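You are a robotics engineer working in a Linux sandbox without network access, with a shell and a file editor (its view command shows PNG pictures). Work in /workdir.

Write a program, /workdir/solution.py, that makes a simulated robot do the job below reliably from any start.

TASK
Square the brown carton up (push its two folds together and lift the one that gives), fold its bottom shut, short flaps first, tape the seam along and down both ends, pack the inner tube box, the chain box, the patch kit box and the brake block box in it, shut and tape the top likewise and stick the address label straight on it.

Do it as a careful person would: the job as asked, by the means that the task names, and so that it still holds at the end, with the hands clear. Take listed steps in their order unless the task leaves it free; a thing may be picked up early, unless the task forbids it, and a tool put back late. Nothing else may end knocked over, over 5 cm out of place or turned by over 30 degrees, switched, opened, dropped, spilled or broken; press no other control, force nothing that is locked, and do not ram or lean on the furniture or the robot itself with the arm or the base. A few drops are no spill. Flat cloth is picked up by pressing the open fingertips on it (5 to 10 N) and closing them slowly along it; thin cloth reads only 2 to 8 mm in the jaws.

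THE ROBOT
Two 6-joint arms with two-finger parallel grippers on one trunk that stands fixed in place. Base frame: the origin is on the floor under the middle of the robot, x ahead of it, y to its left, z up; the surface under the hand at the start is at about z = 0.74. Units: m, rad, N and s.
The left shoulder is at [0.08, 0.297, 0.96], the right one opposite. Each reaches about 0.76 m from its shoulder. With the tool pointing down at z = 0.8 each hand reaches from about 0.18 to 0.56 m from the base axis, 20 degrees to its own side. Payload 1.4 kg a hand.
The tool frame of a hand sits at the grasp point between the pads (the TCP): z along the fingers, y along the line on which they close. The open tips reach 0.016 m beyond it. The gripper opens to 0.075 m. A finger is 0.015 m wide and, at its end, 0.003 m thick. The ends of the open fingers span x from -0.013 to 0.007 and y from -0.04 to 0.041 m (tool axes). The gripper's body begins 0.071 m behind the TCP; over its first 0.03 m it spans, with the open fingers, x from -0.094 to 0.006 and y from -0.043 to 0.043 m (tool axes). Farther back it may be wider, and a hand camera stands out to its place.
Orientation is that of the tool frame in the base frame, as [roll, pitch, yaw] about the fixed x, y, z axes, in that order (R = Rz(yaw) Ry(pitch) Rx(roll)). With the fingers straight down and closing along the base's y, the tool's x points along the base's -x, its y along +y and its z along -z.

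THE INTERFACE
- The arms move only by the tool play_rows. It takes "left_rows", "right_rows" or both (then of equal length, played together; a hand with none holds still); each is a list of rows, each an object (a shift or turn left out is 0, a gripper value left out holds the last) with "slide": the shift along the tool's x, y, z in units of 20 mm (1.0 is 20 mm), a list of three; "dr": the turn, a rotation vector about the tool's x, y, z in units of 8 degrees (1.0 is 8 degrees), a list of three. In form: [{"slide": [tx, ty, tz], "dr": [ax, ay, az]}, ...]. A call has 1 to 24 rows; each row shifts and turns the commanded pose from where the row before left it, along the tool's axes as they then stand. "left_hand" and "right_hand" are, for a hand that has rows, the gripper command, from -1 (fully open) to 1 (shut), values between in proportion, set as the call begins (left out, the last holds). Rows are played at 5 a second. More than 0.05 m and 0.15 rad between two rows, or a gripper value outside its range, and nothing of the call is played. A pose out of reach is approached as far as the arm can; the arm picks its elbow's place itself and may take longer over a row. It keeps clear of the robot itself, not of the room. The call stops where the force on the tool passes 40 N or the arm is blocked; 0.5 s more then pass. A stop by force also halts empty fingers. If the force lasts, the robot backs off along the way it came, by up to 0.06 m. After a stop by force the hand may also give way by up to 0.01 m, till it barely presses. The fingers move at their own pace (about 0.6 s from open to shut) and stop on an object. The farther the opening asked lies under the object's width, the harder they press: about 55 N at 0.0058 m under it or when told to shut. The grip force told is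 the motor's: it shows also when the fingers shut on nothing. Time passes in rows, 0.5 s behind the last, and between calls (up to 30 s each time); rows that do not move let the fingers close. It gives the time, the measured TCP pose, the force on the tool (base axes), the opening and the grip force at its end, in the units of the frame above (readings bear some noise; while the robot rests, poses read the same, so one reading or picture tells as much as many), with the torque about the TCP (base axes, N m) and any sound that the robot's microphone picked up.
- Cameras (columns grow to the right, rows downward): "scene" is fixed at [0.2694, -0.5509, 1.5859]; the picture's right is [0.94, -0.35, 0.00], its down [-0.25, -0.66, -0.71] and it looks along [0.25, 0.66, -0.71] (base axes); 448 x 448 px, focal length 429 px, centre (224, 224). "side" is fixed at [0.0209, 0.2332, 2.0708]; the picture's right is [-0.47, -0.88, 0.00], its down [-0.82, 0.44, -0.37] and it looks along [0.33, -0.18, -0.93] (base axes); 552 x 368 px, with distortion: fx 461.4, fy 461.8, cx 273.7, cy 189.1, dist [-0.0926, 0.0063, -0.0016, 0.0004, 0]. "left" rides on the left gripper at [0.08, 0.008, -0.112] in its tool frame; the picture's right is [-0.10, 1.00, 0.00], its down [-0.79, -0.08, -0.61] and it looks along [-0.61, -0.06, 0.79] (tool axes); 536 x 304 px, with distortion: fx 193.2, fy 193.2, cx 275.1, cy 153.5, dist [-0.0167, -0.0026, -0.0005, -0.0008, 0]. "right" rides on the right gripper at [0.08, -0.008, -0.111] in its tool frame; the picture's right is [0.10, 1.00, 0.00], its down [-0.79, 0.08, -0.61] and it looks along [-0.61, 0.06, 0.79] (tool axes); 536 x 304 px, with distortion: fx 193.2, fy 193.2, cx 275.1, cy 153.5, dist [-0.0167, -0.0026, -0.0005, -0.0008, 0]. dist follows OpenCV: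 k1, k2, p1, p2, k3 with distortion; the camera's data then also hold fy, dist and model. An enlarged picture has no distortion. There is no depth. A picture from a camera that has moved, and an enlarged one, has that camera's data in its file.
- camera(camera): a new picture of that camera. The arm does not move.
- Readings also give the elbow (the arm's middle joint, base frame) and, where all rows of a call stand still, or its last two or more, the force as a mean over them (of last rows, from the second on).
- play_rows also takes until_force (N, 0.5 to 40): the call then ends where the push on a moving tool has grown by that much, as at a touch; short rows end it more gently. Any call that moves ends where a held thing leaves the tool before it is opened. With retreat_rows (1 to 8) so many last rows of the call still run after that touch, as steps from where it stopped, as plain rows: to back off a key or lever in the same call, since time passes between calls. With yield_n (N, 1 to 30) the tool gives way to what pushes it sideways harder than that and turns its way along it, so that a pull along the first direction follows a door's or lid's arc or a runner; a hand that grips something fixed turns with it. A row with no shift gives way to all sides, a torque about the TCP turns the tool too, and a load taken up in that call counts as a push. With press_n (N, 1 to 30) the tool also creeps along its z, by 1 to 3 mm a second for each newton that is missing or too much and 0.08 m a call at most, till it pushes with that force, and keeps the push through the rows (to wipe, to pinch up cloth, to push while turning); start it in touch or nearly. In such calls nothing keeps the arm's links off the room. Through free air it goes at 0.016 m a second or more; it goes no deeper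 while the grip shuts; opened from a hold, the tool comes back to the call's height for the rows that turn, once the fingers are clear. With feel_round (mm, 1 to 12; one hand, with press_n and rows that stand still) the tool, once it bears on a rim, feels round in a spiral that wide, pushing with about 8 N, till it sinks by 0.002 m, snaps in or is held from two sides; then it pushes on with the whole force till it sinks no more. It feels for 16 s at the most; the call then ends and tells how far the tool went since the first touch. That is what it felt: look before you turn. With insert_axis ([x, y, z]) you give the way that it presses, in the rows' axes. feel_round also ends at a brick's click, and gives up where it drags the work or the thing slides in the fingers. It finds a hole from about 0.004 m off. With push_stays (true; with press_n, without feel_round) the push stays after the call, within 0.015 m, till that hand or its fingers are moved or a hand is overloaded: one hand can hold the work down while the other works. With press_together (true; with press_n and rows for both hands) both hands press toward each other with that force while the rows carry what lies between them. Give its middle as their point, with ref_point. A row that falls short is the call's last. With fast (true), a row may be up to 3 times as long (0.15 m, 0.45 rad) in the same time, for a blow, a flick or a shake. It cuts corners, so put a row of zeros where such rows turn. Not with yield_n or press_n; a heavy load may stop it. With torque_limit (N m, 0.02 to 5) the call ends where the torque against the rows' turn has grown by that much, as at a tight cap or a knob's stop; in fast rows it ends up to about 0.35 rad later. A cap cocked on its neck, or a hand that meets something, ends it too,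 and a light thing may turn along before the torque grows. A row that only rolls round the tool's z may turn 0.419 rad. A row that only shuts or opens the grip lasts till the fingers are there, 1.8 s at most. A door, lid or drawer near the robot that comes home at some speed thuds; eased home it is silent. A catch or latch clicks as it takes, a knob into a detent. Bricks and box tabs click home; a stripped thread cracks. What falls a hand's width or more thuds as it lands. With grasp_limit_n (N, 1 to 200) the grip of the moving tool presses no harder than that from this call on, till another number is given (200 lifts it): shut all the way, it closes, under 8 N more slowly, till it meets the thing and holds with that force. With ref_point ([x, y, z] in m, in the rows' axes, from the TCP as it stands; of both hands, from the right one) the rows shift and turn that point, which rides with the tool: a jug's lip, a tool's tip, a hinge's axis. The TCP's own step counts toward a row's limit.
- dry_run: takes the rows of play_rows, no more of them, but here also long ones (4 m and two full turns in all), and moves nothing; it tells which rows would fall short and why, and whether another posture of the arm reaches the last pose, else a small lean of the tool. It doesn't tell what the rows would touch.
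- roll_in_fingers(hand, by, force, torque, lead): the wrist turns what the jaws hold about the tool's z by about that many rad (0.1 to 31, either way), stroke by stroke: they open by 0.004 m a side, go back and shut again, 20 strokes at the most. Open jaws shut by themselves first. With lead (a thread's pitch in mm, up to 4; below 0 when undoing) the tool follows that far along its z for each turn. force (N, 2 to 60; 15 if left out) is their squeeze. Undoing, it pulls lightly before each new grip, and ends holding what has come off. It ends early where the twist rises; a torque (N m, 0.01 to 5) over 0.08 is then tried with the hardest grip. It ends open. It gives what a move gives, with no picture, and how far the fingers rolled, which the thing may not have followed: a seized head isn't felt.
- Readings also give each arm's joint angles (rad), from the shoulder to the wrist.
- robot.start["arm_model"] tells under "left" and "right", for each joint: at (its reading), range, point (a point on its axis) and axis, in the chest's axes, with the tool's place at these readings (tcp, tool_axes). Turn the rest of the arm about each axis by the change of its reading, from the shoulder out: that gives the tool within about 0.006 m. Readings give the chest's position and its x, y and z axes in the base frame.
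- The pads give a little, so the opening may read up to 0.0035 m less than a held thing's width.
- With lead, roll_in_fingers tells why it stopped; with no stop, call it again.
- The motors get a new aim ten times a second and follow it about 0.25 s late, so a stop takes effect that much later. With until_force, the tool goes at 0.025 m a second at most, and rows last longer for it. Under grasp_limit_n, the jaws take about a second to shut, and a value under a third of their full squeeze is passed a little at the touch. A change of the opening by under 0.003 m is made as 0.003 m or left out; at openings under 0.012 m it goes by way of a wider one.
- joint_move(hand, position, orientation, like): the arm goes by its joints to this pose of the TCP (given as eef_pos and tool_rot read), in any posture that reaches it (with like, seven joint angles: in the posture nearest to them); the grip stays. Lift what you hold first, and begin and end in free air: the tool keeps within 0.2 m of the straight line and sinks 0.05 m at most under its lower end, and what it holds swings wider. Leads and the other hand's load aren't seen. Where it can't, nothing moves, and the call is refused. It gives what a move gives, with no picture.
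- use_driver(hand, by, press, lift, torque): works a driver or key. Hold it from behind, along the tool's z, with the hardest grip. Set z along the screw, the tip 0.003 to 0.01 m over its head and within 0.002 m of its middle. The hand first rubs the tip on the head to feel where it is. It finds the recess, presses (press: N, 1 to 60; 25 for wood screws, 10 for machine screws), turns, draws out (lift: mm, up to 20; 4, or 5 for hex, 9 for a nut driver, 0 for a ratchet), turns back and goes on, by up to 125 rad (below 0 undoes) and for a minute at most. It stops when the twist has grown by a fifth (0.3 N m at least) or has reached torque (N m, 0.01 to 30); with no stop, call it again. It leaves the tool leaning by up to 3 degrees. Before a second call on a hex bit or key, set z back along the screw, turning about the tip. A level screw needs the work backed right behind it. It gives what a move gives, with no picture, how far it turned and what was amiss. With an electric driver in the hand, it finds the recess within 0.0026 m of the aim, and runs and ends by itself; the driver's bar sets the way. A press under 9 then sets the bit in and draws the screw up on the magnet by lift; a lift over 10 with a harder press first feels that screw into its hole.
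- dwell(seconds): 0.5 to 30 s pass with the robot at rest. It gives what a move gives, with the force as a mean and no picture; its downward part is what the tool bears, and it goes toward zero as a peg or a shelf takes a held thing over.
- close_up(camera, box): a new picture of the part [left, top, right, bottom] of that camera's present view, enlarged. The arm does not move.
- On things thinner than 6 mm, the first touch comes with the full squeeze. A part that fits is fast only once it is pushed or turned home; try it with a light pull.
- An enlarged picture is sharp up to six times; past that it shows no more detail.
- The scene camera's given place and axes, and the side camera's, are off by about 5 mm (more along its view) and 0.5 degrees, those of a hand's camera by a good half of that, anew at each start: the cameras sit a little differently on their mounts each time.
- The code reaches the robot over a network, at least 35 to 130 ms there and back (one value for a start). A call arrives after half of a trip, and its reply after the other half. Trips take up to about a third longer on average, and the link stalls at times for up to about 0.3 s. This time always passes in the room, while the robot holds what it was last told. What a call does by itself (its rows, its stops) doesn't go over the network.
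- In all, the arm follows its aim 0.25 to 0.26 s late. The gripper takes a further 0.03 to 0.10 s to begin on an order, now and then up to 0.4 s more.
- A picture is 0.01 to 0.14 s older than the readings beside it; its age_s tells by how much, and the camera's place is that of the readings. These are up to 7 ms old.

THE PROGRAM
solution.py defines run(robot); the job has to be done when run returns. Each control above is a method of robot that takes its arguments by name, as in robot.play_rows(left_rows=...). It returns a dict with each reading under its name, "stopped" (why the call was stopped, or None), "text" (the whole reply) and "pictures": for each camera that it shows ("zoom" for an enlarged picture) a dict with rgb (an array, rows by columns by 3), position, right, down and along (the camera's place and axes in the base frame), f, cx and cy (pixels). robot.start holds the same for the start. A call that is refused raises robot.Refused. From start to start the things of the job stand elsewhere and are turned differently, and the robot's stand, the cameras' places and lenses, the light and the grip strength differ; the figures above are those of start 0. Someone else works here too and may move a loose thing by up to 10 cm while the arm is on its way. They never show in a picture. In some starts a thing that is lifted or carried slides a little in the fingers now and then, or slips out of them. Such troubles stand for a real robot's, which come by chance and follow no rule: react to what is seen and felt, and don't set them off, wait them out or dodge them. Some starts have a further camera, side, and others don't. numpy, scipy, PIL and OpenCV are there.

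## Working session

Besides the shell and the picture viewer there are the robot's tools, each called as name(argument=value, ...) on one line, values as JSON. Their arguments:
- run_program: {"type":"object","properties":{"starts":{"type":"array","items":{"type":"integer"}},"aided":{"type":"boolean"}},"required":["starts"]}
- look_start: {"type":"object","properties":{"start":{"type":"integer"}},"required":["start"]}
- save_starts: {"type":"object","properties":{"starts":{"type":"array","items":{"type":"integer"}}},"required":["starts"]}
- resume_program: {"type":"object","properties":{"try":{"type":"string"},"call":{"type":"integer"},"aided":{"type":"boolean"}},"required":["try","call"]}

Start 0 reads:
time_s: 0.0
left_eef_pos: [0.3071, 0.2495, 0.9887]
left_tool_rot: [-3.138, 0.007, 3.131]
left_force: [-0.7, 1.0, -0.6]
left_wrist_torque: [0.0, 0.01, 0.01]
left_gripper_width: 0.075
left_finger_force: 0.0
left_joint angles: [0.171, 0.082, 0.0, 1.705, 1.347, 1.569, 0.162]
left_elbow: [0.101, 0.293, 1.223]
right_eef_pos: [0.2978, -0.3953, 0.956]
right_tool_rot: [-3.136, -0.012, 3.131]
right_force: [1.2, -1.0, 0.5]
right_wrist_torque: [0.03, 0.03, -0.02]
right_gripper_width: 0.075
right_finger_force: 0.0
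right_joint angles: [-0.323, 0.11, 0.0, 1.806, 1.234, 1.58, -0.312]
right_elbow: [0.106, -0.3159, 1.2219]
chest position: [-0.0001, -0.0001, 0.9601]
chest axes: [[1.0, -0.0004, 0.0], [0.0004, 1.0, 0.0], [0.0, 0.0, 1.0]]
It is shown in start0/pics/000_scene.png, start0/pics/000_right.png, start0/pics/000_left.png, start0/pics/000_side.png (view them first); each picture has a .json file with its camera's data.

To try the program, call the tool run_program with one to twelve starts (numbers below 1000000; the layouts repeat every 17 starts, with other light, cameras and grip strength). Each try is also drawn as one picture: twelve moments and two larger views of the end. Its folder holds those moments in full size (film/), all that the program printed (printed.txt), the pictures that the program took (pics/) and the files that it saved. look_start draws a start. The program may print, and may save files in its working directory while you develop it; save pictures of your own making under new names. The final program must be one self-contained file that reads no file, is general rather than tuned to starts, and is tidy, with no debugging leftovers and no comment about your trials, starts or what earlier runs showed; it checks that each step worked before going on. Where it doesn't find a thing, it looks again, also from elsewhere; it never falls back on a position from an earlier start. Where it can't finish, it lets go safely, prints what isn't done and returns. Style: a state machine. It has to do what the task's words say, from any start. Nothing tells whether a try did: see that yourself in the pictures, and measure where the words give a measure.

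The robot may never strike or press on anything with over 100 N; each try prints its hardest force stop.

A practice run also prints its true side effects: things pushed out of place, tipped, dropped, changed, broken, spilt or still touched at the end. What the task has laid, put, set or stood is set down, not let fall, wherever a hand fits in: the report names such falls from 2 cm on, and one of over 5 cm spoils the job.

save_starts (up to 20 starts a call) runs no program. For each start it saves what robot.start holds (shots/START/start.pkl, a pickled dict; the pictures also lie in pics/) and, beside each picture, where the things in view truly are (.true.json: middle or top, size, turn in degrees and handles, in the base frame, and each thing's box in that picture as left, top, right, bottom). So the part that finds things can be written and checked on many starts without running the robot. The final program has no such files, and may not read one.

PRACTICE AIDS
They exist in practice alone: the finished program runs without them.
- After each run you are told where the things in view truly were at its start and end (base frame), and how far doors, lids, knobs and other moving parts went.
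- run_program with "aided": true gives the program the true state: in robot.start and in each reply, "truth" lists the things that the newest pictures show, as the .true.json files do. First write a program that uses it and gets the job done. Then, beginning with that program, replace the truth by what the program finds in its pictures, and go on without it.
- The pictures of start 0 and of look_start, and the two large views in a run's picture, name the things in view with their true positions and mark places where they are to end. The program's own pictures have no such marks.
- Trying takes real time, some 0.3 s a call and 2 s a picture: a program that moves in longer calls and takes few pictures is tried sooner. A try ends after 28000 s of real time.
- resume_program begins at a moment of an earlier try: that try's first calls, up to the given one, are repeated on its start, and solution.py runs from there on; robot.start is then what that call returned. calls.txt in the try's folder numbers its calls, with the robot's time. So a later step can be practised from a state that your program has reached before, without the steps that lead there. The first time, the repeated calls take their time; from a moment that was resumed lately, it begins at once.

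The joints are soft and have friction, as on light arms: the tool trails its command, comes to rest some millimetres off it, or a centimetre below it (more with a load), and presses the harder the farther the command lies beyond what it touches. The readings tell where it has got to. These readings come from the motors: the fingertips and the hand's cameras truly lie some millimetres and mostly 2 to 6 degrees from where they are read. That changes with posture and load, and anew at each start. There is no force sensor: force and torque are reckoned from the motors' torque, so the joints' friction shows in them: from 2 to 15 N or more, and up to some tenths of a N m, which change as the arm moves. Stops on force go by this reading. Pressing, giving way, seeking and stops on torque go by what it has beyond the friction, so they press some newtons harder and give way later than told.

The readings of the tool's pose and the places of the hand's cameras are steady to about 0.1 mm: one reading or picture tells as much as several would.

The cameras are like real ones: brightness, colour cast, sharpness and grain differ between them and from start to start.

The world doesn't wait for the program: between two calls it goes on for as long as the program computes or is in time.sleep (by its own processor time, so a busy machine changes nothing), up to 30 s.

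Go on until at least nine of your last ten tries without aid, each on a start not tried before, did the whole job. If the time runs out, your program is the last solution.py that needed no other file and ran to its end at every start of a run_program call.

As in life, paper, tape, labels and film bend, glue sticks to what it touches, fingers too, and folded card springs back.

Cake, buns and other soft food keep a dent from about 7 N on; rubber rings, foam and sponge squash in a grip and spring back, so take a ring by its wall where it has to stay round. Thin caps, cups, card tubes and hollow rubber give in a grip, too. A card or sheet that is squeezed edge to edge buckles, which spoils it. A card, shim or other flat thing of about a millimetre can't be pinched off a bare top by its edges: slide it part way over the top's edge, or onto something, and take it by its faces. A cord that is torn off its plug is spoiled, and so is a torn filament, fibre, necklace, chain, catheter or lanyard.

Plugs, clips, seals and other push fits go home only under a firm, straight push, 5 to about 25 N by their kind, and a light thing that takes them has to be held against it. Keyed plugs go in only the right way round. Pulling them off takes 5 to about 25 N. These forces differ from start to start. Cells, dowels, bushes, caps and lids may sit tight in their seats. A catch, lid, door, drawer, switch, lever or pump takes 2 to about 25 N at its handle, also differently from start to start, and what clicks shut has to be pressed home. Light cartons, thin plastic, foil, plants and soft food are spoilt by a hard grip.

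```bash
cd /workdir; ls -laR . | head -60; cat start0/pics/*.json; nproc; free -g; python3 --version
```

```text
.:
total 16
drwxr-xr-x  4 agent agent 4096 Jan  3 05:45 .
drwxr-xr-x 22 root  root  4096 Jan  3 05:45 ..
drwxr-xr-x  2 agent agent 4096 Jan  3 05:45 pics
drwxr-xr-x  3 agent agent 4096 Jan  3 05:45 start0

./pics:
total 8
drwxr-xr-x 2 agent agent 4096 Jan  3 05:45 .
drwxr-xr-x 4 agent agent 4096 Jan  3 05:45 ..

./start0:
total 12
drwxr-xr-x 3 agent agent 4096 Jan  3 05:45 .
drwxr-xr-x 4 agent agent 4096 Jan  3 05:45 ..
drwxr-xr-x 2 agent agent 4096 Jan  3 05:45 pics

./start0/pics:
total 1168
drwxr-xr-x 2 agent agent   4096 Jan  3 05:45 .
drwxr-xr-x 3 agent agent   4096 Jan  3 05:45 ..
-rw-r--r-- 1 agent agent    280 Jan  1  1970 000_left.json
-rw-r--r-- 1 agent agent 224804 Jan  1  1970 000_left.png
-rw-r--r-- 1 agent agent    278 Jan  1  1970 000_right.json
-rw-r--r-- 1 agent agent 251366 Jan  1  1970 000_right.png
-rw-r--r-- 1 agent agent    198 Jan  1  1970 000_scene.json
-rw-r--r-- 1 agent agent 358577 Jan  1  1970 000_scene.png
-rw-r--r-- 1 agent agent    278 Jan  1  1970 000_side.json
-rw-r--r-- 1 agent agent 331517 Jan  1  1970 000_side.png
{"position": [0.2272, 0.2603, 1.1004], "right": [0.1065, 0.9943, -0.0028], "down": [0.7831, -0.082, 0.6165], "along": [0.6127, -0.0678, -0.7874], "f": 193.2, "cx": 275.1, "cy": 153.5, "fy": 193.2, "dist": [-0.0167, -0.0026, -0.0005, -0.0008, 0], "model": "radial", "age_s": 0.084}{"position": [0.2192, -0.401, 1.0686], "right": [-0.0876, 0.9961, -0.0049], "down": [0.7957, 0.073, 0.6013], "along": [0.5994, 0.0488, -0.799], "f": 193.2, "cx": 275.1, "cy": 153.5, "fy": 193.2, "dist": [-0.0167, -0.0026, -0.0005, -0.0008, 0], "model": "radial", "age_s": 0.094}{"position": [0.2694, -0.5509, 1.5859], "right": [0.9358, -0.3524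, 0.0], "down": [-0.2495, -0.6625, -0.7063], "along": [0.2489, 0.6609, -0.708], "f": 429.3, "cx": 224.0, "cy": 224.0, "age_s": 0.069}{"position": [0.0209, 0.2332, 2.0708], "right": [-0.4722, -0.8815, 0.0], "down": [-0.8184, 0.4384, -0.3715], "along": [0.3275, -0.1754, -0.9284], "f": 461.4, "cx": 273.7, "cy": 189.1, "fy": 461.8, "dist": [-0.0926, 0.0063, -0.0016, 0.0004, 0], "model": "radial", "age_s": 0.077}2
               total        used        free      shared  buff/cache   available
Mem:               3           0           3           0           0           3
Swap:              0           0           0
Python 3.13.15
```

View /workdir/start0/pics/000_scene.png

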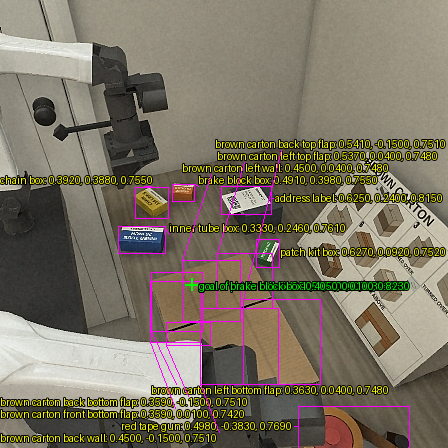

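View /workdir/start0/pics/000_side.png

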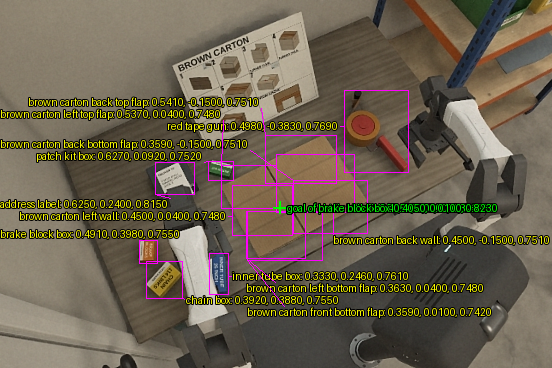

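View /workdir/start0/pics/000_left.png

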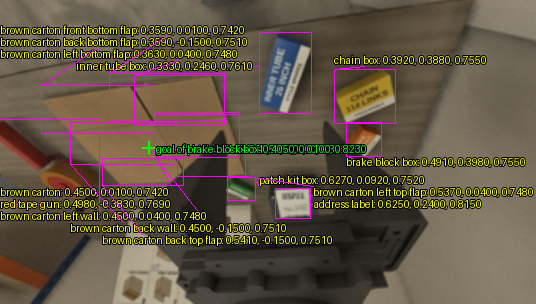

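View /workdir/start0/pics/000_right.png

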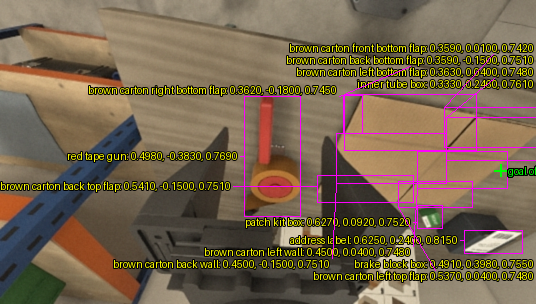

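save_starts(starts=[0,1,2,3,4,5,6,7,8,9,10,11,12,13,14,15,16])

```text
shots/0: start.pkl, pics/000_scene.true.json, pics/000_right.true.json, pics/000_left.true.json, pics/000_side.true.json
shots/1: start.pkl, pics/000_scene.true.json, pics/000_right.true.json, pics/000_left.true.json, pics/000_side.true.json
shots/2: start.pkl, pics/000_scene.true.json, pics/000_right.true.json, pics/000_left.true.json, pics/000_side.true.json
shots/3: start.pkl, pics/000_scene.true.json, pics/000_right.true.json, pics/000_left.true.json, pics/000_side.true.json
shots/4: start.pkl, pics/000_scene.true.json, pics/000_right.true.json, pics/000_left.true.json, pics/000_side.true.json
shots/5: start.pkl, pics/000_scene.true.json, pics/000_right.true.json, pics/000_left.true.json, pics/000_side.true.json
shots/6: start.pkl, pics/000_scene.true.json, pics/000_right.true.json, pics/000_left.true.json, pics/000_side.true.json
shots/7: start.pkl, pics/000_scene.true.json, pics/000_right.true.json, pics/000_left.true.json, pics/000_side.true.json
shots/8: start.pkl, pics/000_scene.true.json, pics/000_right.true.json, pics/000_left.true.json, pics/000_side.true.json
shots/9: start.pkl, pics/000_scene.true.json, pics/000_right.true.json, pics/000_left.true.json, pics/000_side.true.json
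shots/10: start.pkl, pics/000_scene.true.json, pics/000_right.true.json, pics/000_left.true.json, pics/000_side.true.json
shots/11: start.pkl, pics/000_scene.true.json, pics/000_right.true.json, pics/000_left.true.json, pics/000_side.true.json
shots/12: start.pkl, pics/000_scene.true.json, pics/000_right.true.json, pics/000_left.true.json, pics/000_side.true.json
shots/13: start.pkl, pics/000_scene.true.json, pics/000_right.true.json, pics/000_left.true.json, pics/000_side.true.json
shots/14: start.pkl, pics/000_scene.true.json, pics/000_right.true.json, pics/000_left.true.json, pics/000_side.true.json
shots/15: start.pkl, pics/000_scene.true.json, pics/000_right.true.json, pics/000_left.true.json, pics/000_side.true.json
shots/16: start.pkl, pics/000_scene.true.json, pics/000_right.true.json, pics/000_left.true.json, pics/000_side.true.json
```

```bash
cd /workdir; ls shots/0 shots/0/pics; cat shots/0/pics/000_side.true.json; echo; python3 -c "
import pickle
d=pickle.load(open('shots/0/start.pkl','rb'))
for k,v in d.items():
    if k=='pictures':
        for c,p in v.items(): print(c,{a:(b.shape if hasattr(b,'shape') else b) for a,b in p.items()})
    else: print(k,v)
"; pip list 2>/dev/null
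```

```text
shots/0:
pics
start.pkl

shots/0/pics:
000_left.json
000_left.png
000_left.true.json
000_right.json
000_right.png
000_right.true.json
000_scene.json
000_scene.png
000_scene.true.json
000_side.json
000_side.png
000_side.true.json
{"time_s": 0.0, "things": [{"name": "brown carton", "centre": [0.45, 0.01, 0.742], "size": [0.22, 0.101, 0.004], "yaw": -90.0, "tilt": 0, "foot_top_z": [0.74, 0.743]}, {"name": "inner tube box", "centre": [0.333, 0.246, 0.761], "size": [0.11, 0.052, 0.042], "yaw": 156.0, "tilt": 0, "foot_top_z": [0.74, 0.782], "box": [209, 253, 228, 294]}, {"name": "brown carton inside", "top": [0.405, 0.01, 0.823], "size": [0.208, 0.148], "yaw": -90.0}, {"name": "chain box", "centre": [0.392, 0.388, 0.755], "size": [0.088, 0.054, 0.03], "yaw": 113.0, "tilt": 0, "foot_top_z": [0.74, 0.77], "box": [146, 261, 182, 298]}, {"name": "patch kit box", "centre": [0.627, 0.092, 0.752], "size": [0.068, 0.04, 0.024], "yaw": 46.0, "tilt": 0, "foot_top_z": [0.74, 0.764], "box": [208, 161, 233, 180]}, {"name": "brake block box", "centre": [0.491, 0.398, 0.755], "size": [0.06, 0.042, 0.03], "yaw": 154.0, "tilt": 0, "foot_top_z": [0.74, 0.77], "box": [139, 240, 157, 263]}, {"name": "address label", "centre": [0.625, 0.24, 0.815], "size": [0.076, 0.114, 0.0], "yaw": -90.0, "tilt": 0, "foot_top_z": [0.814, 0.816], "box": [155, 162, 194, 194]}, {"name": "red tape gun", "centre": [0.498, -0.383, 0.769], "size": [0.307, 0.125, 0.058], "yaw": 5.0, "tilt": 0, "foot_top_z": [0.74, 0.798], "handles": [[0.407, -0.408, 0.769]], "box": [344, 90, 408, 172]}, {"name": "brown carton right bottom flap", "centre": [0.362, -0.18, 0.745], "handles": [[0.33, -0.154, 0.744]], "moves": "turns", "axis": [0.0, 1.0, -0.03], "pivot": [0.403, -0.18, 0.745], "now": -0.0, "shut_open": [90.0, 0.0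]}, {"name": "brown carton left bottom flap", "centre": [0.363, 0.04, 0.748], "handles": [[0.33, 0.014, 0.749]], "moves": "turns", "axis": [0.0, -1.0, 0.03], "pivot": [0.403, 0.04, 0.748], "now": 0.0, "shut_open": [90.0, 0.0], "box": [246, 211, 305, 258]}, {"name": "brown carton back bottom flap", "centre": [0.359, -0.15, 0.751], "handles": [[0.326, -0.186, 0.751]], "moves": "turns", "axis": [0.0, -1.0, 0.0], "pivot": [0.399, -0.15, 0.751], "now": 0.0, "shut_open": [90.0, 0.0], "box": [293, 180, 367, 233]}, {"name": "brown carton front bottom flap", "centre": [0.359, 0.01, 0.742], "handles": [[0.326, 0.046, 0.742]], "moves": "turns", "axis": [0.0, 1.0, 0.0], "pivot": [0.399, 0.01, 0.742], "now": 0.0, "shut_open": [90.0, 0.0], "box": [247, 211, 322, 260]}, {"name": "brown carton left wall", "centre": [0.45, 0.04, 0.748], "moves": "turns", "axis": [-1.0, 0.0, 0.0], "pivot": [0.45, -0.04, 0.749], "now": 2.0, "shut_open": [90.0, 0.0], "box": [232, 185, 292, 235]}, {"name": "brown carton back wall", "centre": [0.45, -0.15, 0.751], "moves": "turns", "axis": [-1.0, 0.0, 0.0], "pivot": [0.45, -0.26, 0.749], "now": 178.0, "shut_open": [90.0, 0.0], "box": [276, 154, 354, 212]}, {"name": "brown carton left top flap", "centre": [0.537, 0.04, 0.748], "handles": [[0.57, 0.04, 0.748]], "moves": "turns", "axis": [0.0, 1.0, -0.03], "pivot": [0.497, 0.04, 0.748], "now": 0.0, "shut_open": [90.0, 0.0], "box": [221, 165, 276, 208]}, {"name": "brown carton back top flap", "centre": [0.541, -0.15, 0.751], "handles": [[0.574, -0.15, 0.751]], "moves": "turns", "axis": [0.0, 1.0, 0.0], "pivot": [0.501, -0.15, 0.751], "now": 0.0, "shut_open": [90.0, 0.0], "box": [265, 135, 336, 183]}]}
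stopped None
text time_s: 0.0
left_eef_pos: [0.3071, 0.2495, 0.9887]
left_tool_rot: [-3.138, 0.007, 3.131]
left_force: [-0.7, 1.0, -0.6]
left_wrist_torque: [0.0, 0.01, 0.01]
left_gripper_width: 0.075
left_finger_force: 0.0
left_joint angles: [0.171, 0.082, 0.0, 1.705, 1.347, 1.569, 0.162]
left_elbow: [0.101, 0.293, 1.223]
right_eef_pos: [0.2978, -0.3953, 0.956]
right_tool_rot: [-3.136, -0.012, 3.131]
right_force: [1.2, -1.0, 0.5]
right_wrist_torque: [0.03, 0.03, -0.02]
right_gripper_width: 0.075
right_finger_force: 0.0
right_joint angles: [-0.323, 0.11, 0.0, 1.806, 1.234, 1.58, -0.312]
right_elbow: [0.106, -0.3159, 1.2219]
chest position: [-0.0001, -0.0001, 0.9601]
chest axes: [[1.0, -0.0004, 0.0], [0.0004, 1.0, 0.0], [0.0, 0.0, 1.0]]
time_s 0.0
left_eef_pos [0.3071, 0.2495, 0.9887]
left_tool_rot [-3.138, 0.007, 3.131]
left_force [-0.7, 1.0, -0.6]
left_wrist_torque [0.0, 0.01, 0.01]
left_gripper_width 0.075
left_finger_force 0.0
left_joint angles [0.171, 0.082, 0.0, 1.705, 1.347, 1.569, 0.162]
left_elbow [0.101, 0.293, 1.223]
right_eef_pos [0.2978, -0.3953, 0.956]
right_tool_rot [-3.136, -0.012, 3.131]
right_force [1.2, -1.0, 0.5]
right_wrist_torque [0.03, 0.03, -0.02]
right_gripper_width 0.075
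right_finger_force 0.0
right_joint angles [-0.323, 0.11, 0.0, 1.806, 1.234, 1.58, -0.312]
right_elbow [0.106, -0.3159, 1.2219]
chest position [-0.0001, -0.0001, 0.9601]
chest axes [[1.0, -0.0004, 0.0], [0.0004, 1.0, 0.0], [0.0, 0.0, 1.0]]
scene {'position': (3,), 'right': (3,), 'down': (3,), 'along': (3,), 'f': 429.3, 'cx': 224.0, 'cy': 224.0, 'age_s': 0.069, 'rgb': (448, 448, 3)}
right {'position': (3,), 'right': (3,), 'down': (3,), 'along': (3,), 'f': 193.2, 'cx': 275.1, 'cy': 153.5, 'fy': 193.2, 'dist': (5,), 'model': 'radial', 'age_s': 0.094, 'rgb': (304, 536, 3)}
left {'position': (3,), 'right': (3,), 'down': (3,), 'along': (3,), 'f': 193.2, 'cx': 275.1, 'cy': 153.5, 'fy': 193.2, 'dist': (5,), 'model': 'radial', 'age_s': 0.084, 'rgb': (304, 536, 3)}
side {'position': (3,), 'right': (3,), 'down': (3,), 'along': (3,), 'f': 461.4, 'cx': 273.7, 'cy': 189.1, 'fy': 461.8, 'dist': (5,), 'model': 'radial', 'age_s': 0.077, 'rgb': (368, 552, 3)}
arm_model {'left': {'at': [0.17174, 0.08238, 0.0, 1.70449, 1.34774, 1.56888, 0.16232], 'range': [[-2.58309, 3.01942], [-1.53589, 2.05949], [0.0, 0.0], [0.03491, 3.05433], [-1.53589, 1.53589], [0.03491, 3.10669], [-2.05949, 2.05949]], 'point': [[0.06, 0.3, -0.0409], [0.0797, 0.2966, 0.0], [0.0797, 0.2966, 0.0], [0.1011, 0.2928, 0.2631], [0.3496, 0.2497, 0.2692], [0.389, 0.2429, 0.1954], [0.3503, 0.2496, 0.1599]], 'axis': [[0.0, 0.0, -1.0], [0.171, 0.9853, 0.0], [0.0, 0.0, 0.0], [0.171, 0.9853, 0.0], [0.171, 0.9853, 0.0], [0.9853, -0.171, 0.0068], [-0.0064, 0.003, 1.0]], 'slides': [False, False, False, False, False, False, False], 'tcp': [0.3071, 0.2496, 0.0286], 'tool_axes': [[-0.9999, 0.0095, -0.0064], [0.0095, 1.0, -0.003], [0.0064, -0.003, -1.0]]}, 'right': {'at': [-0.32236, 0.11013, 0.0, 1.80607, 1.23447, 1.57987, -0.31206], 'range':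 [[-2.58309, 3.01942], [-1.53589, 2.05949], [0.0, 0.0], [0.03491, 3.05433], [-1.53589, 1.53589], [0.03491, 3.10669], [-2.05949, 2.05949]], 'point': [[0.06, -0.3, -0.0409], [0.079, -0.3063, 0.0], [0.079, -0.3063, 0.0], [0.1065, -0.3155, 0.2624], [0.3444, -0.395, 0.2359], [0.3812, -0.4073, 0.1615], [0.3434, -0.395, 0.1266]], 'axis': [[0.0, 0.0, 1.0], [0.3169, 0.9485, 0.0], [0.0, 0.0, 0.0], [0.3169, 0.9485, 0.0], [0.3169, 0.9485, 0.0], [-0.9484, 0.3169, 0.0091], [-0.0115, -0.0058, -0.9999]], 'slides': [False, False, False, False, False, False, False], 'tcp': [0.2979, -0.3953, -0.0039], 'tool_axes': [[-0.9999, 0.0104, 0.0114], [0.0103, 0.9999, -0.0059], [-0.0115, -0.0058, -0.9999]]}}
```

```bash
cd /workdir; mkdir -p view; cat > /tmp/a.py <<'E'
import pickle, json, numpy as np, glob
from PIL import Image
for s in range(17):
    d=pickle.load(open(f'shots/{s}/start.pkl','rb'))
    th={}
    for f in glob.glob(f'shots/{s}/pics/*.true.json'):
        for t in json.load(open(f))['things']: th[t['name']]=t
    print(s, list(d['pictures']), d['chest position'], d['left_eef_pos'], d['right_eef_pos'])
    for c in ['scene','side']:
        if c in d['pictures']:
            p=d['pictures'][c]; print('   ',c,p['position'],p['along'],p['f'],p['rgb'].shape)
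    for n in ['brown carton','inner tube box','chain box','patch kit box','brake block box','address label','red tape gun']:
        t=th.get(n)
        print('    ',n,t and (t['centre'],t['size'],t['yaw'],t.get('handles')))
    print('    others',[ (n,th[n].get('pivot')) for n in th if 'wall' in n], [n for n in th if 'carton' not in n][6:])
for cam in ['scene','side']:
    ims=[]
    for s in range(17):
        d=pickle.load(open(f'shots/{s}/start.pkl','rb'))
        if cam in d['pictures']: ims.append(Image.fromarray(d['pictures'][cam]['rgb']))
    w=max(i.size[0] for i in ims);h=max(i.size[1] for i in ims)
    for k in range(0,len(ims),9):
        M=Image.new('RGB',(w*3,h*3))
        for j,i in enumerate(ims[k:k+9]): M.paste(i,((j%3)*w,(j//3)*h))
        M.save(f'view/{cam}_{k}.png')
E
python3 /tmp/a.py
```

```text
0 ['scene', 'right', 'left', 'side'] [-0.0001, -0.0001, 0.9601] [0.3071, 0.2495, 0.9887] [0.2978, -0.3953, 0.956]
    scene [ 0.2694 -0.5509  1.5859] [ 0.2489  0.6609 -0.708 ] 429.3 (448, 448, 3)
    side [0.0209 0.2332 2.0708] [ 0.3275 -0.1754 -0.9284] 461.4 (368, 552, 3)
     brown carton ([0.45, 0.01, 0.742], [0.22, 0.101, 0.004], -90.0, None)
     inner tube box ([0.333, 0.246, 0.761], [0.11, 0.052, 0.042], 156.0, None)
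     chain box ([0.392, 0.388, 0.755], [0.088, 0.054, 0.03], 113.0, None)
     patch kit box ([0.627, 0.092, 0.752], [0.068, 0.04, 0.024], 46.0, None)
     brake block box ([0.491, 0.398, 0.755], [0.06, 0.042, 0.03], 154.0, None)
     address label ([0.625, 0.24, 0.815], [0.076, 0.114, 0.0], -90.0, None)
     red tape gun ([0.498, -0.383, 0.769], [0.307, 0.125, 0.058], 5.0, [[0.407, -0.408, 0.769]])
    others [('brown carton left wall', [0.45, -0.04, 0.749]), ('brown carton back wall', [0.45, -0.26, 0.749])] []
1 ['scene', 'right', 'left', 'side'] [0.0, -0.0001, 0.9601] [0.3216, 0.228, 1.0135] [0.2727, -0.0033, 0.9564]
    scene [ 0.4928 -0.5324  1.5392] [-0.1453  0.6161 -0.7741] 447.9 (448, 448, 3)
    side [0.0343 0.1979 2.0977] [ 0.2819 -0.085  -0.9557] 461.4 (368, 552, 3)
     brown carton ([0.352, -0.032, 0.742], [0.22, 0.101, 0.004], -91.0, None)
     inner tube box ([0.38, 0.217, 0.761], [0.11, 0.052, 0.042], 26.0, None)
     chain box ([0.356, 0.404, 0.755], [0.088, 0.054, 0.03], 135.0, None)
     patch kit box ([0.491, 0.152, 0.752], [0.068, 0.04, 0.024], -108.0, None)
     brake block box ([0.466, 0.344, 0.755], [0.06, 0.042, 0.03], -97.0, None)
     address label ([0.599, 0.275, 0.815], [0.076, 0.114, 0.0], -95.0, None)
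     red tape gun None
    others [('brown carton left wall', [0.351, -0.082, 0.749]), ('brown carton back wall', [0.346, -0.302, 0.749]), ('brown carton right wall', [0.349, -0.142, 0.743])] []
2 ['scene', 'right', 'left', 'side'] [0.0, -0.0001, 0.9601] [0.2903, 0.4198, 0.993] [0.2684, 0.051, 0.9563]
    scene [ 0.708  -0.4668  1.4621] [-0.3825  0.5911 -0.7101] 466.5 (448, 448, 3)
    side [-0.0286  0.0718  1.7695] [ 0.3412  0.0105 -0.9399] 405.6 (368, 552, 3)
     brown carton ([0.331, 0.069, 0.742], [0.22, 0.101, 0.004], -80.0, None)
     inner tube box ([0.252, 0.461, 0.761], [0.11, 0.052, 0.042], 144.0, None)
     chain box ([0.337, 0.337, 0.755], [0.088, 0.054, 0.03], 15.0, None)
     patch kit box ([0.362, 0.244, 0.752], [0.068, 0.04, 0.024], -83.0, None)
     brake block box ([0.231, 0.276, 0.755], [0.06, 0.042, 0.03], -29.0, None)
     address label ([0.513, 0.328, 0.815], [0.076, 0.114, 0.0], -89.0, None)
     red tape gun None
    others [('brown carton left wall', [0.34, 0.019, 0.749]), ('brown carton back wall', [0.379, -0.197, 0.749]), ('brown carton right wall', [0.35, -0.04, 0.743])] []
3 ['scene', 'right', 'left', 'side'] [-0.0, 0.0001, 0.96] [0.3495, 0.1844, 0.9557] [0.3198, -0.0982, 0.9559]
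    scene [ 0.2021 -0.7495  1.4019] [ 0.3235  0.6833 -0.6545] 434.6 (448, 448, 3)
    side [0.4666 0.1643 2.1563] [ 0.0038 -0.1292 -0.9916] 455.0 (368, 552, 3)
     brown carton ([0.45, -0.09, 0.742], [0.22, 0.101, 0.004], -90.0, None)
     inner tube box ([0.461, 0.283, 0.761], [0.11, 0.052, 0.042], -176.0, None)
     chain box ([0.363, 0.169, 0.755], [0.088, 0.054, 0.03], -29.0, None)
     patch kit box ([0.5, 0.062, 0.752], [0.068, 0.04, 0.024], 15.0, None)
     brake block box ([0.51, 0.15, 0.755], [0.06, 0.042, 0.03], -72.0, None)
     address label ([0.625, 0.14, 0.815], [0.076, 0.114, 0.0], -90.0, None)
     red tape gun None
    others [('brown carton left wall', [0.45, -0.14, 0.749]), ('brown carton back wall', [0.45, -0.36, 0.749]), ('brown carton right wall', [0.45, -0.2, 0.743])] []
4 ['scene', 'right', 'left', 'side'] [-0.0, 0.0, 0.9599] [0.3274, 0.2229, 1.012] [0.2685, -0.0558, 0.9824]
    scene [ 0.6927 -0.505   1.5698] [-0.2974  0.5381 -0.7887] 397.1 (448, 448, 3)
    side [0.1031 0.2205 2.1185] [ 0.2266 -0.111  -0.9676] 433.6 (368, 552, 3)
     brown carton ([0.39, -0.052, 0.742], [0.22, 0.101, 0.004], -80.0, None)
     inner tube box ([0.29, 0.131, 0.761], [0.11, 0.052, 0.042], 22.0, None)
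     chain box ([0.621, 0.273, 0.755], [0.088, 0.054, 0.03], 168.0, None)
     patch kit box ([0.411, 0.269, 0.752], [0.068, 0.04, 0.024], 179.0, None)
     brake block box ([0.377, 0.363, 0.755], [0.06, 0.042, 0.03], -77.0, None)
     address label ([0.612, 0.159, 0.815], [0.076, 0.114, 0.0], -88.0, None)
     red tape gun None
    others [('brown carton left wall', [0.399, -0.101, 0.749]), ('brown carton back wall', [0.438, -0.318, 0.749])] []
5 ['scene', 'right', 'left', 'side'] [-0.0001, 0.0, 0.96] [0.3368, 0.2084, 0.9826] [0.2721, -0.0348, 0.9557]
    scene [ 0.7572 -0.5748  1.4371] [-0.371   0.6317 -0.6807] 516.4 (448, 448, 3)
    side [0.1945 0.2705 1.7105] [ 0.2694 -0.2782 -0.922 ] 424.1 (368, 552, 3)
     brown carton ([0.415, -0.051, 0.742], [0.22, 0.101, 0.004], -88.0, None)
     inner tube box ([0.331, 0.156, 0.761], [0.11, 0.052, 0.042], -46.0, None)
     chain box ([0.324, 0.282, 0.755], [0.088, 0.054, 0.03], 25.0, None)
     patch kit box ([0.446, 0.122, 0.752], [0.068, 0.04, 0.024], -42.0, None)
     brake block box ([0.469, 0.213, 0.755], [0.06, 0.042, 0.03], -114.0, None)
     address label ([0.585, 0.239, 0.815], [0.076, 0.114, 0.0], -120.0, None)
     red tape gun None
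    others [('brown carton left wall', [0.417, -0.101, 0.749]), ('brown carton back wall', [0.426, -0.32, 0.749]), ('brown carton right wall', [0.42, -0.161, 0.743])] []
6 ['scene', 'right', 'left', 'side'] [-0.0002, 0.0003, 0.9599] [0.3278, 0.2236, 0.9552] [0.2711, -0.029, 0.9561]
    scene [ 0.5236 -0.6817  1.3709] [-0.1412  0.7571 -0.6378] 502.2 (448, 448, 3)
    side [-0.0167  0.0559  2.0364] [ 0.3443 -0.0045 -0.9388] 461.4 (368, 552, 3)
     brown carton ([0.401, -0.016, 0.742], [0.22, 0.101, 0.004], -68.0, None)
     inner tube box ([0.291, 0.16, 0.761], [0.11, 0.052, 0.042], 15.0, None)
     chain box ([0.304, 0.29, 0.755], [0.088, 0.054, 0.03], -19.0, None)
     patch kit box ([0.416, 0.18, 0.752], [0.068, 0.04, 0.024], -109.0, None)
     brake block box ([0.445, 0.312, 0.755], [0.06, 0.042, 0.03], 15.0, None)
     address label ([0.603, 0.174, 0.815], [0.076, 0.114, 0.0], -59.0, None)
     red tape gun None
    others [('brown carton left wall', [0.42, -0.062, 0.749]), ('brown carton back wall', [0.504, -0.266, 0.749]), ('brown carton right wall', [0.443, -0.118, 0.743])] []
7 ['scene', 'right', 'left', 'side'] [-0.0001, -0.0001, 0.9599] [0.2868, 0.175, 0.9928] [0.2692, -0.056, 0.9897]
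    scene [ 0.2972 -0.4869  1.6011] [ 0.2613  0.4867 -0.8336] 408.4 (448, 448, 3)
    side [ 0.6025 -0.1716  2.1049] [-0.0416  0.0977 -0.9943] 461.4 (368, 552, 3)
     brown carton None
     inner tube box ([0.381, 0.166, 0.761], [0.11, 0.052, 0.042], -51.0, None)
     chain box ([0.415, 0.295, 0.755], [0.088, 0.054, 0.03], 63.0, None)
     patch kit box ([0.601, 0.179, 0.752], [0.068, 0.04, 0.024], 151.0, None)
     brake block box ([0.617, 0.287, 0.755], [0.06, 0.042, 0.03], 61.0, None)
     address label ([0.704, 0.212, 0.815], [0.076, 0.114, 0.0], -88.0, None)
     red tape gun None
    others [('brown carton left wall', [0.507, -0.121, 0.749]), ('brown carton back wall', [0.569, -0.332, 0.749])] []
8 ['scene', 'right', 'left', 'side'] [-0.0001, -0.0, 0.96] [0.3489, 0.1857, 0.9556] [0.2605, -0.08, 1.0171]
    scene [ 0.1682 -0.6197  1.5104] [ 0.3475  0.5645 -0.7487] 523.1 (448, 448, 3)
    side [ 0.7356 -0.1025  2.1101] [-0.2522  0.077  -0.9646] 461.4 (368, 552, 3)
     brown carton ([0.4, -0.04, 0.742], [0.22, 0.101, 0.004], -90.0, None)
     inner tube box ([0.32, 0.155, 0.761], [0.11, 0.052, 0.042], 2.0, None)
     chain box ([0.34, 0.314, 0.755], [0.088, 0.054, 0.03], 165.0, None)
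     patch kit box ([0.45, 0.15, 0.752], [0.068, 0.04, 0.024], -93.0, None)
     brake block box ([0.573, 0.039, 0.755], [0.06, 0.042, 0.03], -144.0, None)
     address label ([0.575, 0.19, 0.815], [0.076, 0.114, 0.0], -90.0, None)
     red tape gun None
    others [('brown carton left wall', [0.4, -0.09, 0.749]), ('brown carton back wall', [0.4, -0.31, 0.749]), ('brown carton right wall', [0.4, -0.15, 0.743])] []
9 ['scene', 'right', 'left', 'side'] [0.0002, 0.0, 0.9599] [0.3126, 0.1167, 0.956] [0.3173, -0.1067, 0.9557]
    scene [ 0.3098 -0.6471  1.5144] [ 0.153   0.6036 -0.7825] 467.7 (448, 448, 3)
    side [0.7434 0.0851 2.0802] [-0.2338 -0.0992 -0.9672] 461.4 (368, 552, 3)
     brown carton ([0.471, -0.118, 0.742], [0.22, 0.101, 0.004], -71.0, None)
     inner tube box ([0.377, 0.124, 0.761], [0.11, 0.052, 0.042], 0.0, None)
     chain box ([0.375, 0.279, 0.755], [0.088, 0.054, 0.03], 84.0, None)
     patch kit box ([0.514, 0.211, 0.752], [0.068, 0.04, 0.024], -20.0, None)
     brake block box ([0.479, 0.097, 0.755], [0.06, 0.042, 0.03], -176.0, None)
     address label ([0.632, 0.19, 0.815], [0.076, 0.114, 0.0], -67.0, None)
     red tape gun None
    others [('brown carton left wall', [0.487, -0.165, 0.749]), ('brown carton back wall', [0.559, -0.373, 0.749])] []
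10 ['scene', 'right', 'left', 'side'] [0.0, 0.0001, 0.9601] [0.323, 0.2273, 1.013] [0.269, -0.051, 0.9555]
    scene [ 0.6911 -0.6091  1.4181] [-0.4124  0.6419 -0.6464] 468.0 (448, 448, 3)
    side [0.0662 0.2046 1.758 ] [ 0.3374 -0.1914 -0.9217] 454.2 (368, 552, 3)
     brown carton ([0.288, -0.08, 0.742], [0.22, 0.101, 0.004], -76.0, None)
     inner tube box ([0.262, 0.168, 0.761], [0.11, 0.052, 0.042], -89.0, None)
     chain box ([0.236, 0.305, 0.755], [0.088, 0.054, 0.03], -55.0, None)
     patch kit box ([0.407, 0.226, 0.752], [0.068, 0.04, 0.024], 143.0, None)
     brake block box ([0.432, 0.349, 0.755], [0.06, 0.042, 0.03], 50.0, None)
     address label ([0.521, 0.244, 0.815], [0.076, 0.114, 0.0], -90.0, None)
     red tape gun None
    others [('brown carton left wall', [0.301, -0.128, 0.749]), ('brown carton back wall', [0.356, -0.341, 0.749]), ('brown carton right wall', [0.316, -0.186, 0.743])] []
11 ['scene', 'right', 'left', 'side'] [-0.0001, 0.0001, 0.96] [0.3032, 0.1434, 0.9909] [0.3099, -0.1272, 0.9986]
    scene [ 0.3232 -0.7947  1.3755] [ 0.1761  0.7923 -0.5842] 410.5 (448, 448, 3)
    side [0.226  0.2147 1.7589] [ 0.2426 -0.2654 -0.9331] 344.6 (368, 552, 3)
     brown carton ([0.45, -0.09, 0.742], [0.22, 0.101, 0.004], -90.0, None)
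     inner tube box ([0.476, 0.132, 0.761], [0.11, 0.052, 0.042], 29.0, None)
     chain box ([0.33, 0.24, 0.755], [0.088, 0.054, 0.03], -128.0, None)
     patch kit box ([0.626, -0.011, 0.752], [0.068, 0.04, 0.024], 76.0, None)
     brake block box ([0.511, 0.27, 0.755], [0.06, 0.042, 0.03], 147.0, None)
     address label ([0.625, 0.14, 0.815], [0.076, 0.114, 0.0], -90.0, None)
     red tape gun None
    others [('brown carton left wall', [0.45, -0.14, 0.749]), ('brown carton back wall', [0.45, -0.36, 0.749]), ('brown carton right wall', [0.45, -0.2, 0.743])] []
12 ['scene', 'right', 'left', 'side'] [0.0, -0.0001, 0.9601] [0.3326, 0.3127, 0.9555] [0.2714, -0.0214, 0.9559]
    scene [ 0.6245 -0.3734  1.6006] [-0.2401  0.3894 -0.8892] 547.2 (448, 448, 3)
    side [0.2047 0.1649 1.737 ] [ 0.2419 -0.1236 -0.9624] 396.7 (368, 552, 3)
     brown carton ([0.414, -0.019, 0.742], [0.22, 0.101, 0.004], -79.0, None)
     inner tube box ([0.356, 0.189, 0.761], [0.11, 0.052, 0.042], 35.0, None)
     chain box ([0.266, 0.328, 0.755], [0.088, 0.054, 0.03], -77.0, None)
     patch kit box ([0.407, 0.366, 0.752], [0.068, 0.04, 0.024], 91.0, None)
     brake block box ([0.556, 0.13, 0.755], [0.06, 0.042, 0.03], -95.0, None)
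     address label ([0.507, 0.254, 0.815], [0.076, 0.114, 0.0], -69.0, None)
     red tape gun None
    others [('brown carton left wall', [0.423, -0.068, 0.749]), ('brown carton back wall', [0.463, -0.284, 0.749])] []
13 ['scene', 'right', 'left', 'side'] [0.0, 0.0, 0.96] [0.3004, 0.2562, 0.9551] [0.2726, 0.0128, 0.9565]
    scene [ 0.129  -0.7365  1.4663] [ 0.1903  0.698  -0.6904] 384.7 (448, 448, 3)
    side [-0.0189  0.2152  1.7952] [ 0.3791 -0.2586 -0.8885] 445.9 (368, 552, 3)
     brown carton ([0.251, -0.009, 0.742], [0.22, 0.101, 0.004], -85.0, None)
     inner tube box ([0.255, 0.173, 0.761], [0.11, 0.052, 0.042], 6.0, None)
     chain box ([0.253, 0.266, 0.755], [0.088, 0.054, 0.03], 4.0, None)
     patch kit box ([0.441, 0.356, 0.752], [0.068, 0.04, 0.024], 10.0, None)
     brake block box ([0.352, 0.261, 0.755], [0.06, 0.042, 0.03], 90.0, None)
     address label ([0.489, 0.179, 0.815], [0.076, 0.114, 0.0], -77.0, None)
     red tape gun None
    others [('brown carton left wall', [0.256, -0.058, 0.749]), ('brown carton back wall', [0.276, -0.277, 0.749])] []
14 ['scene', 'right', 'left', 'side'] [0.0001, 0.0001, 0.9599] [0.2899, 0.1662, 1.0196] [0.2654, -0.0624, 0.9909]
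    scene [ 0.2936 -0.6668  1.4917] [ 0.1708  0.6897 -0.7037] 449.6 (448, 448, 3)
    side [ 0.5782 -0.1012  1.7714] [-0.1414  0.0823 -0.9865] 350.8 (368, 552, 3)
     brown carton ([0.4, -0.04, 0.742], [0.22, 0.101, 0.004], -90.0, None)
     inner tube box ([0.32, 0.155, 0.761], [0.11, 0.052, 0.042], 2.0, None)
     chain box ([0.298, 0.248, 0.755], [0.088, 0.054, 0.03], 59.0, None)
     patch kit box ([0.45, 0.15, 0.752], [0.068, 0.04, 0.024], -93.0, None)
     brake block box ([0.423, 0.265, 0.755], [0.06, 0.042, 0.03], -76.0, None)
     address label ([0.575, 0.19, 0.815], [0.076, 0.114, 0.0], -90.0, None)
     red tape gun None
    others [('brown carton left wall', [0.4, -0.09, 0.749]), ('brown carton back wall', [0.4, -0.31, 0.749]), ('brown carton right wall', [0.4, -0.15, 0.743])] []
15 ['scene', 'right', 'left', 'side'] [-0.0, 0.0001, 0.9601] [0.3062, 0.1361, 0.9556] [0.2602, -0.0861, 1.0034]
    scene [ 0.4021 -0.7518  1.4447] [ 0.1391  0.7482 -0.6488] 416.6 (448, 448, 3)
    side [ 0.2166 -0.2785  2.1181] [ 0.2329  0.1362 -0.9629] 461.4 (368, 552, 3)
     brown carton None
     inner tube box ([0.452, 0.116, 0.761], [0.11, 0.052, 0.042], 168.0, None)
     chain box ([0.586, 0.09, 0.755], [0.088, 0.054, 0.03], 106.0, None)
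     patch kit box ([0.56, 0.218, 0.752], [0.068, 0.04, 0.024], -93.0, None)
     brake block box ([0.494, 0.295, 0.755], [0.06, 0.042, 0.03], 16.0, None)
     address label ([0.675, 0.14, 0.815], [0.076, 0.114, 0.0], -90.0, None)
     red tape gun None
    others [('brown carton left wall', [0.5, -0.14, 0.749]), ('brown carton back wall', [0.5, -0.36, 0.749]), ('brown carton right wall', [0.5, -0.2, 0.743])] []
16 ['scene', 'right', 'left', 'side'] [-0.0001, -0.0001, 0.9601] [0.2831, 0.1782, 1.0086] [0.2699, -0.0339, 0.956]
    scene [ 0.0934 -0.646   1.3636] [ 0.4746  0.6668 -0.5745] 447.6 (448, 448, 3)
    side [ 0.6692 -0.1453  1.7733] [-0.1275  0.1863 -0.9742] 327.8 (368, 552, 3)
     brown carton ([0.449, -0.021, 0.742], [0.22, 0.101, 0.004], -65.0, None)
     inner tube box ([0.378, 0.254, 0.761], [0.11, 0.052, 0.042], 150.0, None)
     chain box ([0.381, 0.375, 0.755], [0.088, 0.054, 0.03], 108.0, None)
     patch kit box ([0.529, 0.236, 0.752], [0.068, 0.04, 0.024], -152.0, None)
     brake block box ([0.656, 0.364, 0.755], [0.06, 0.042, 0.03], 73.0, None)
     address label ([0.687, 0.215, 0.815], [0.076, 0.114, 0.0], -97.0, None)
     red tape gun None
    others [('brown carton left wall', [0.47, -0.066, 0.749]), ('brown carton back wall', [0.564, -0.265, 0.749])] []
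```

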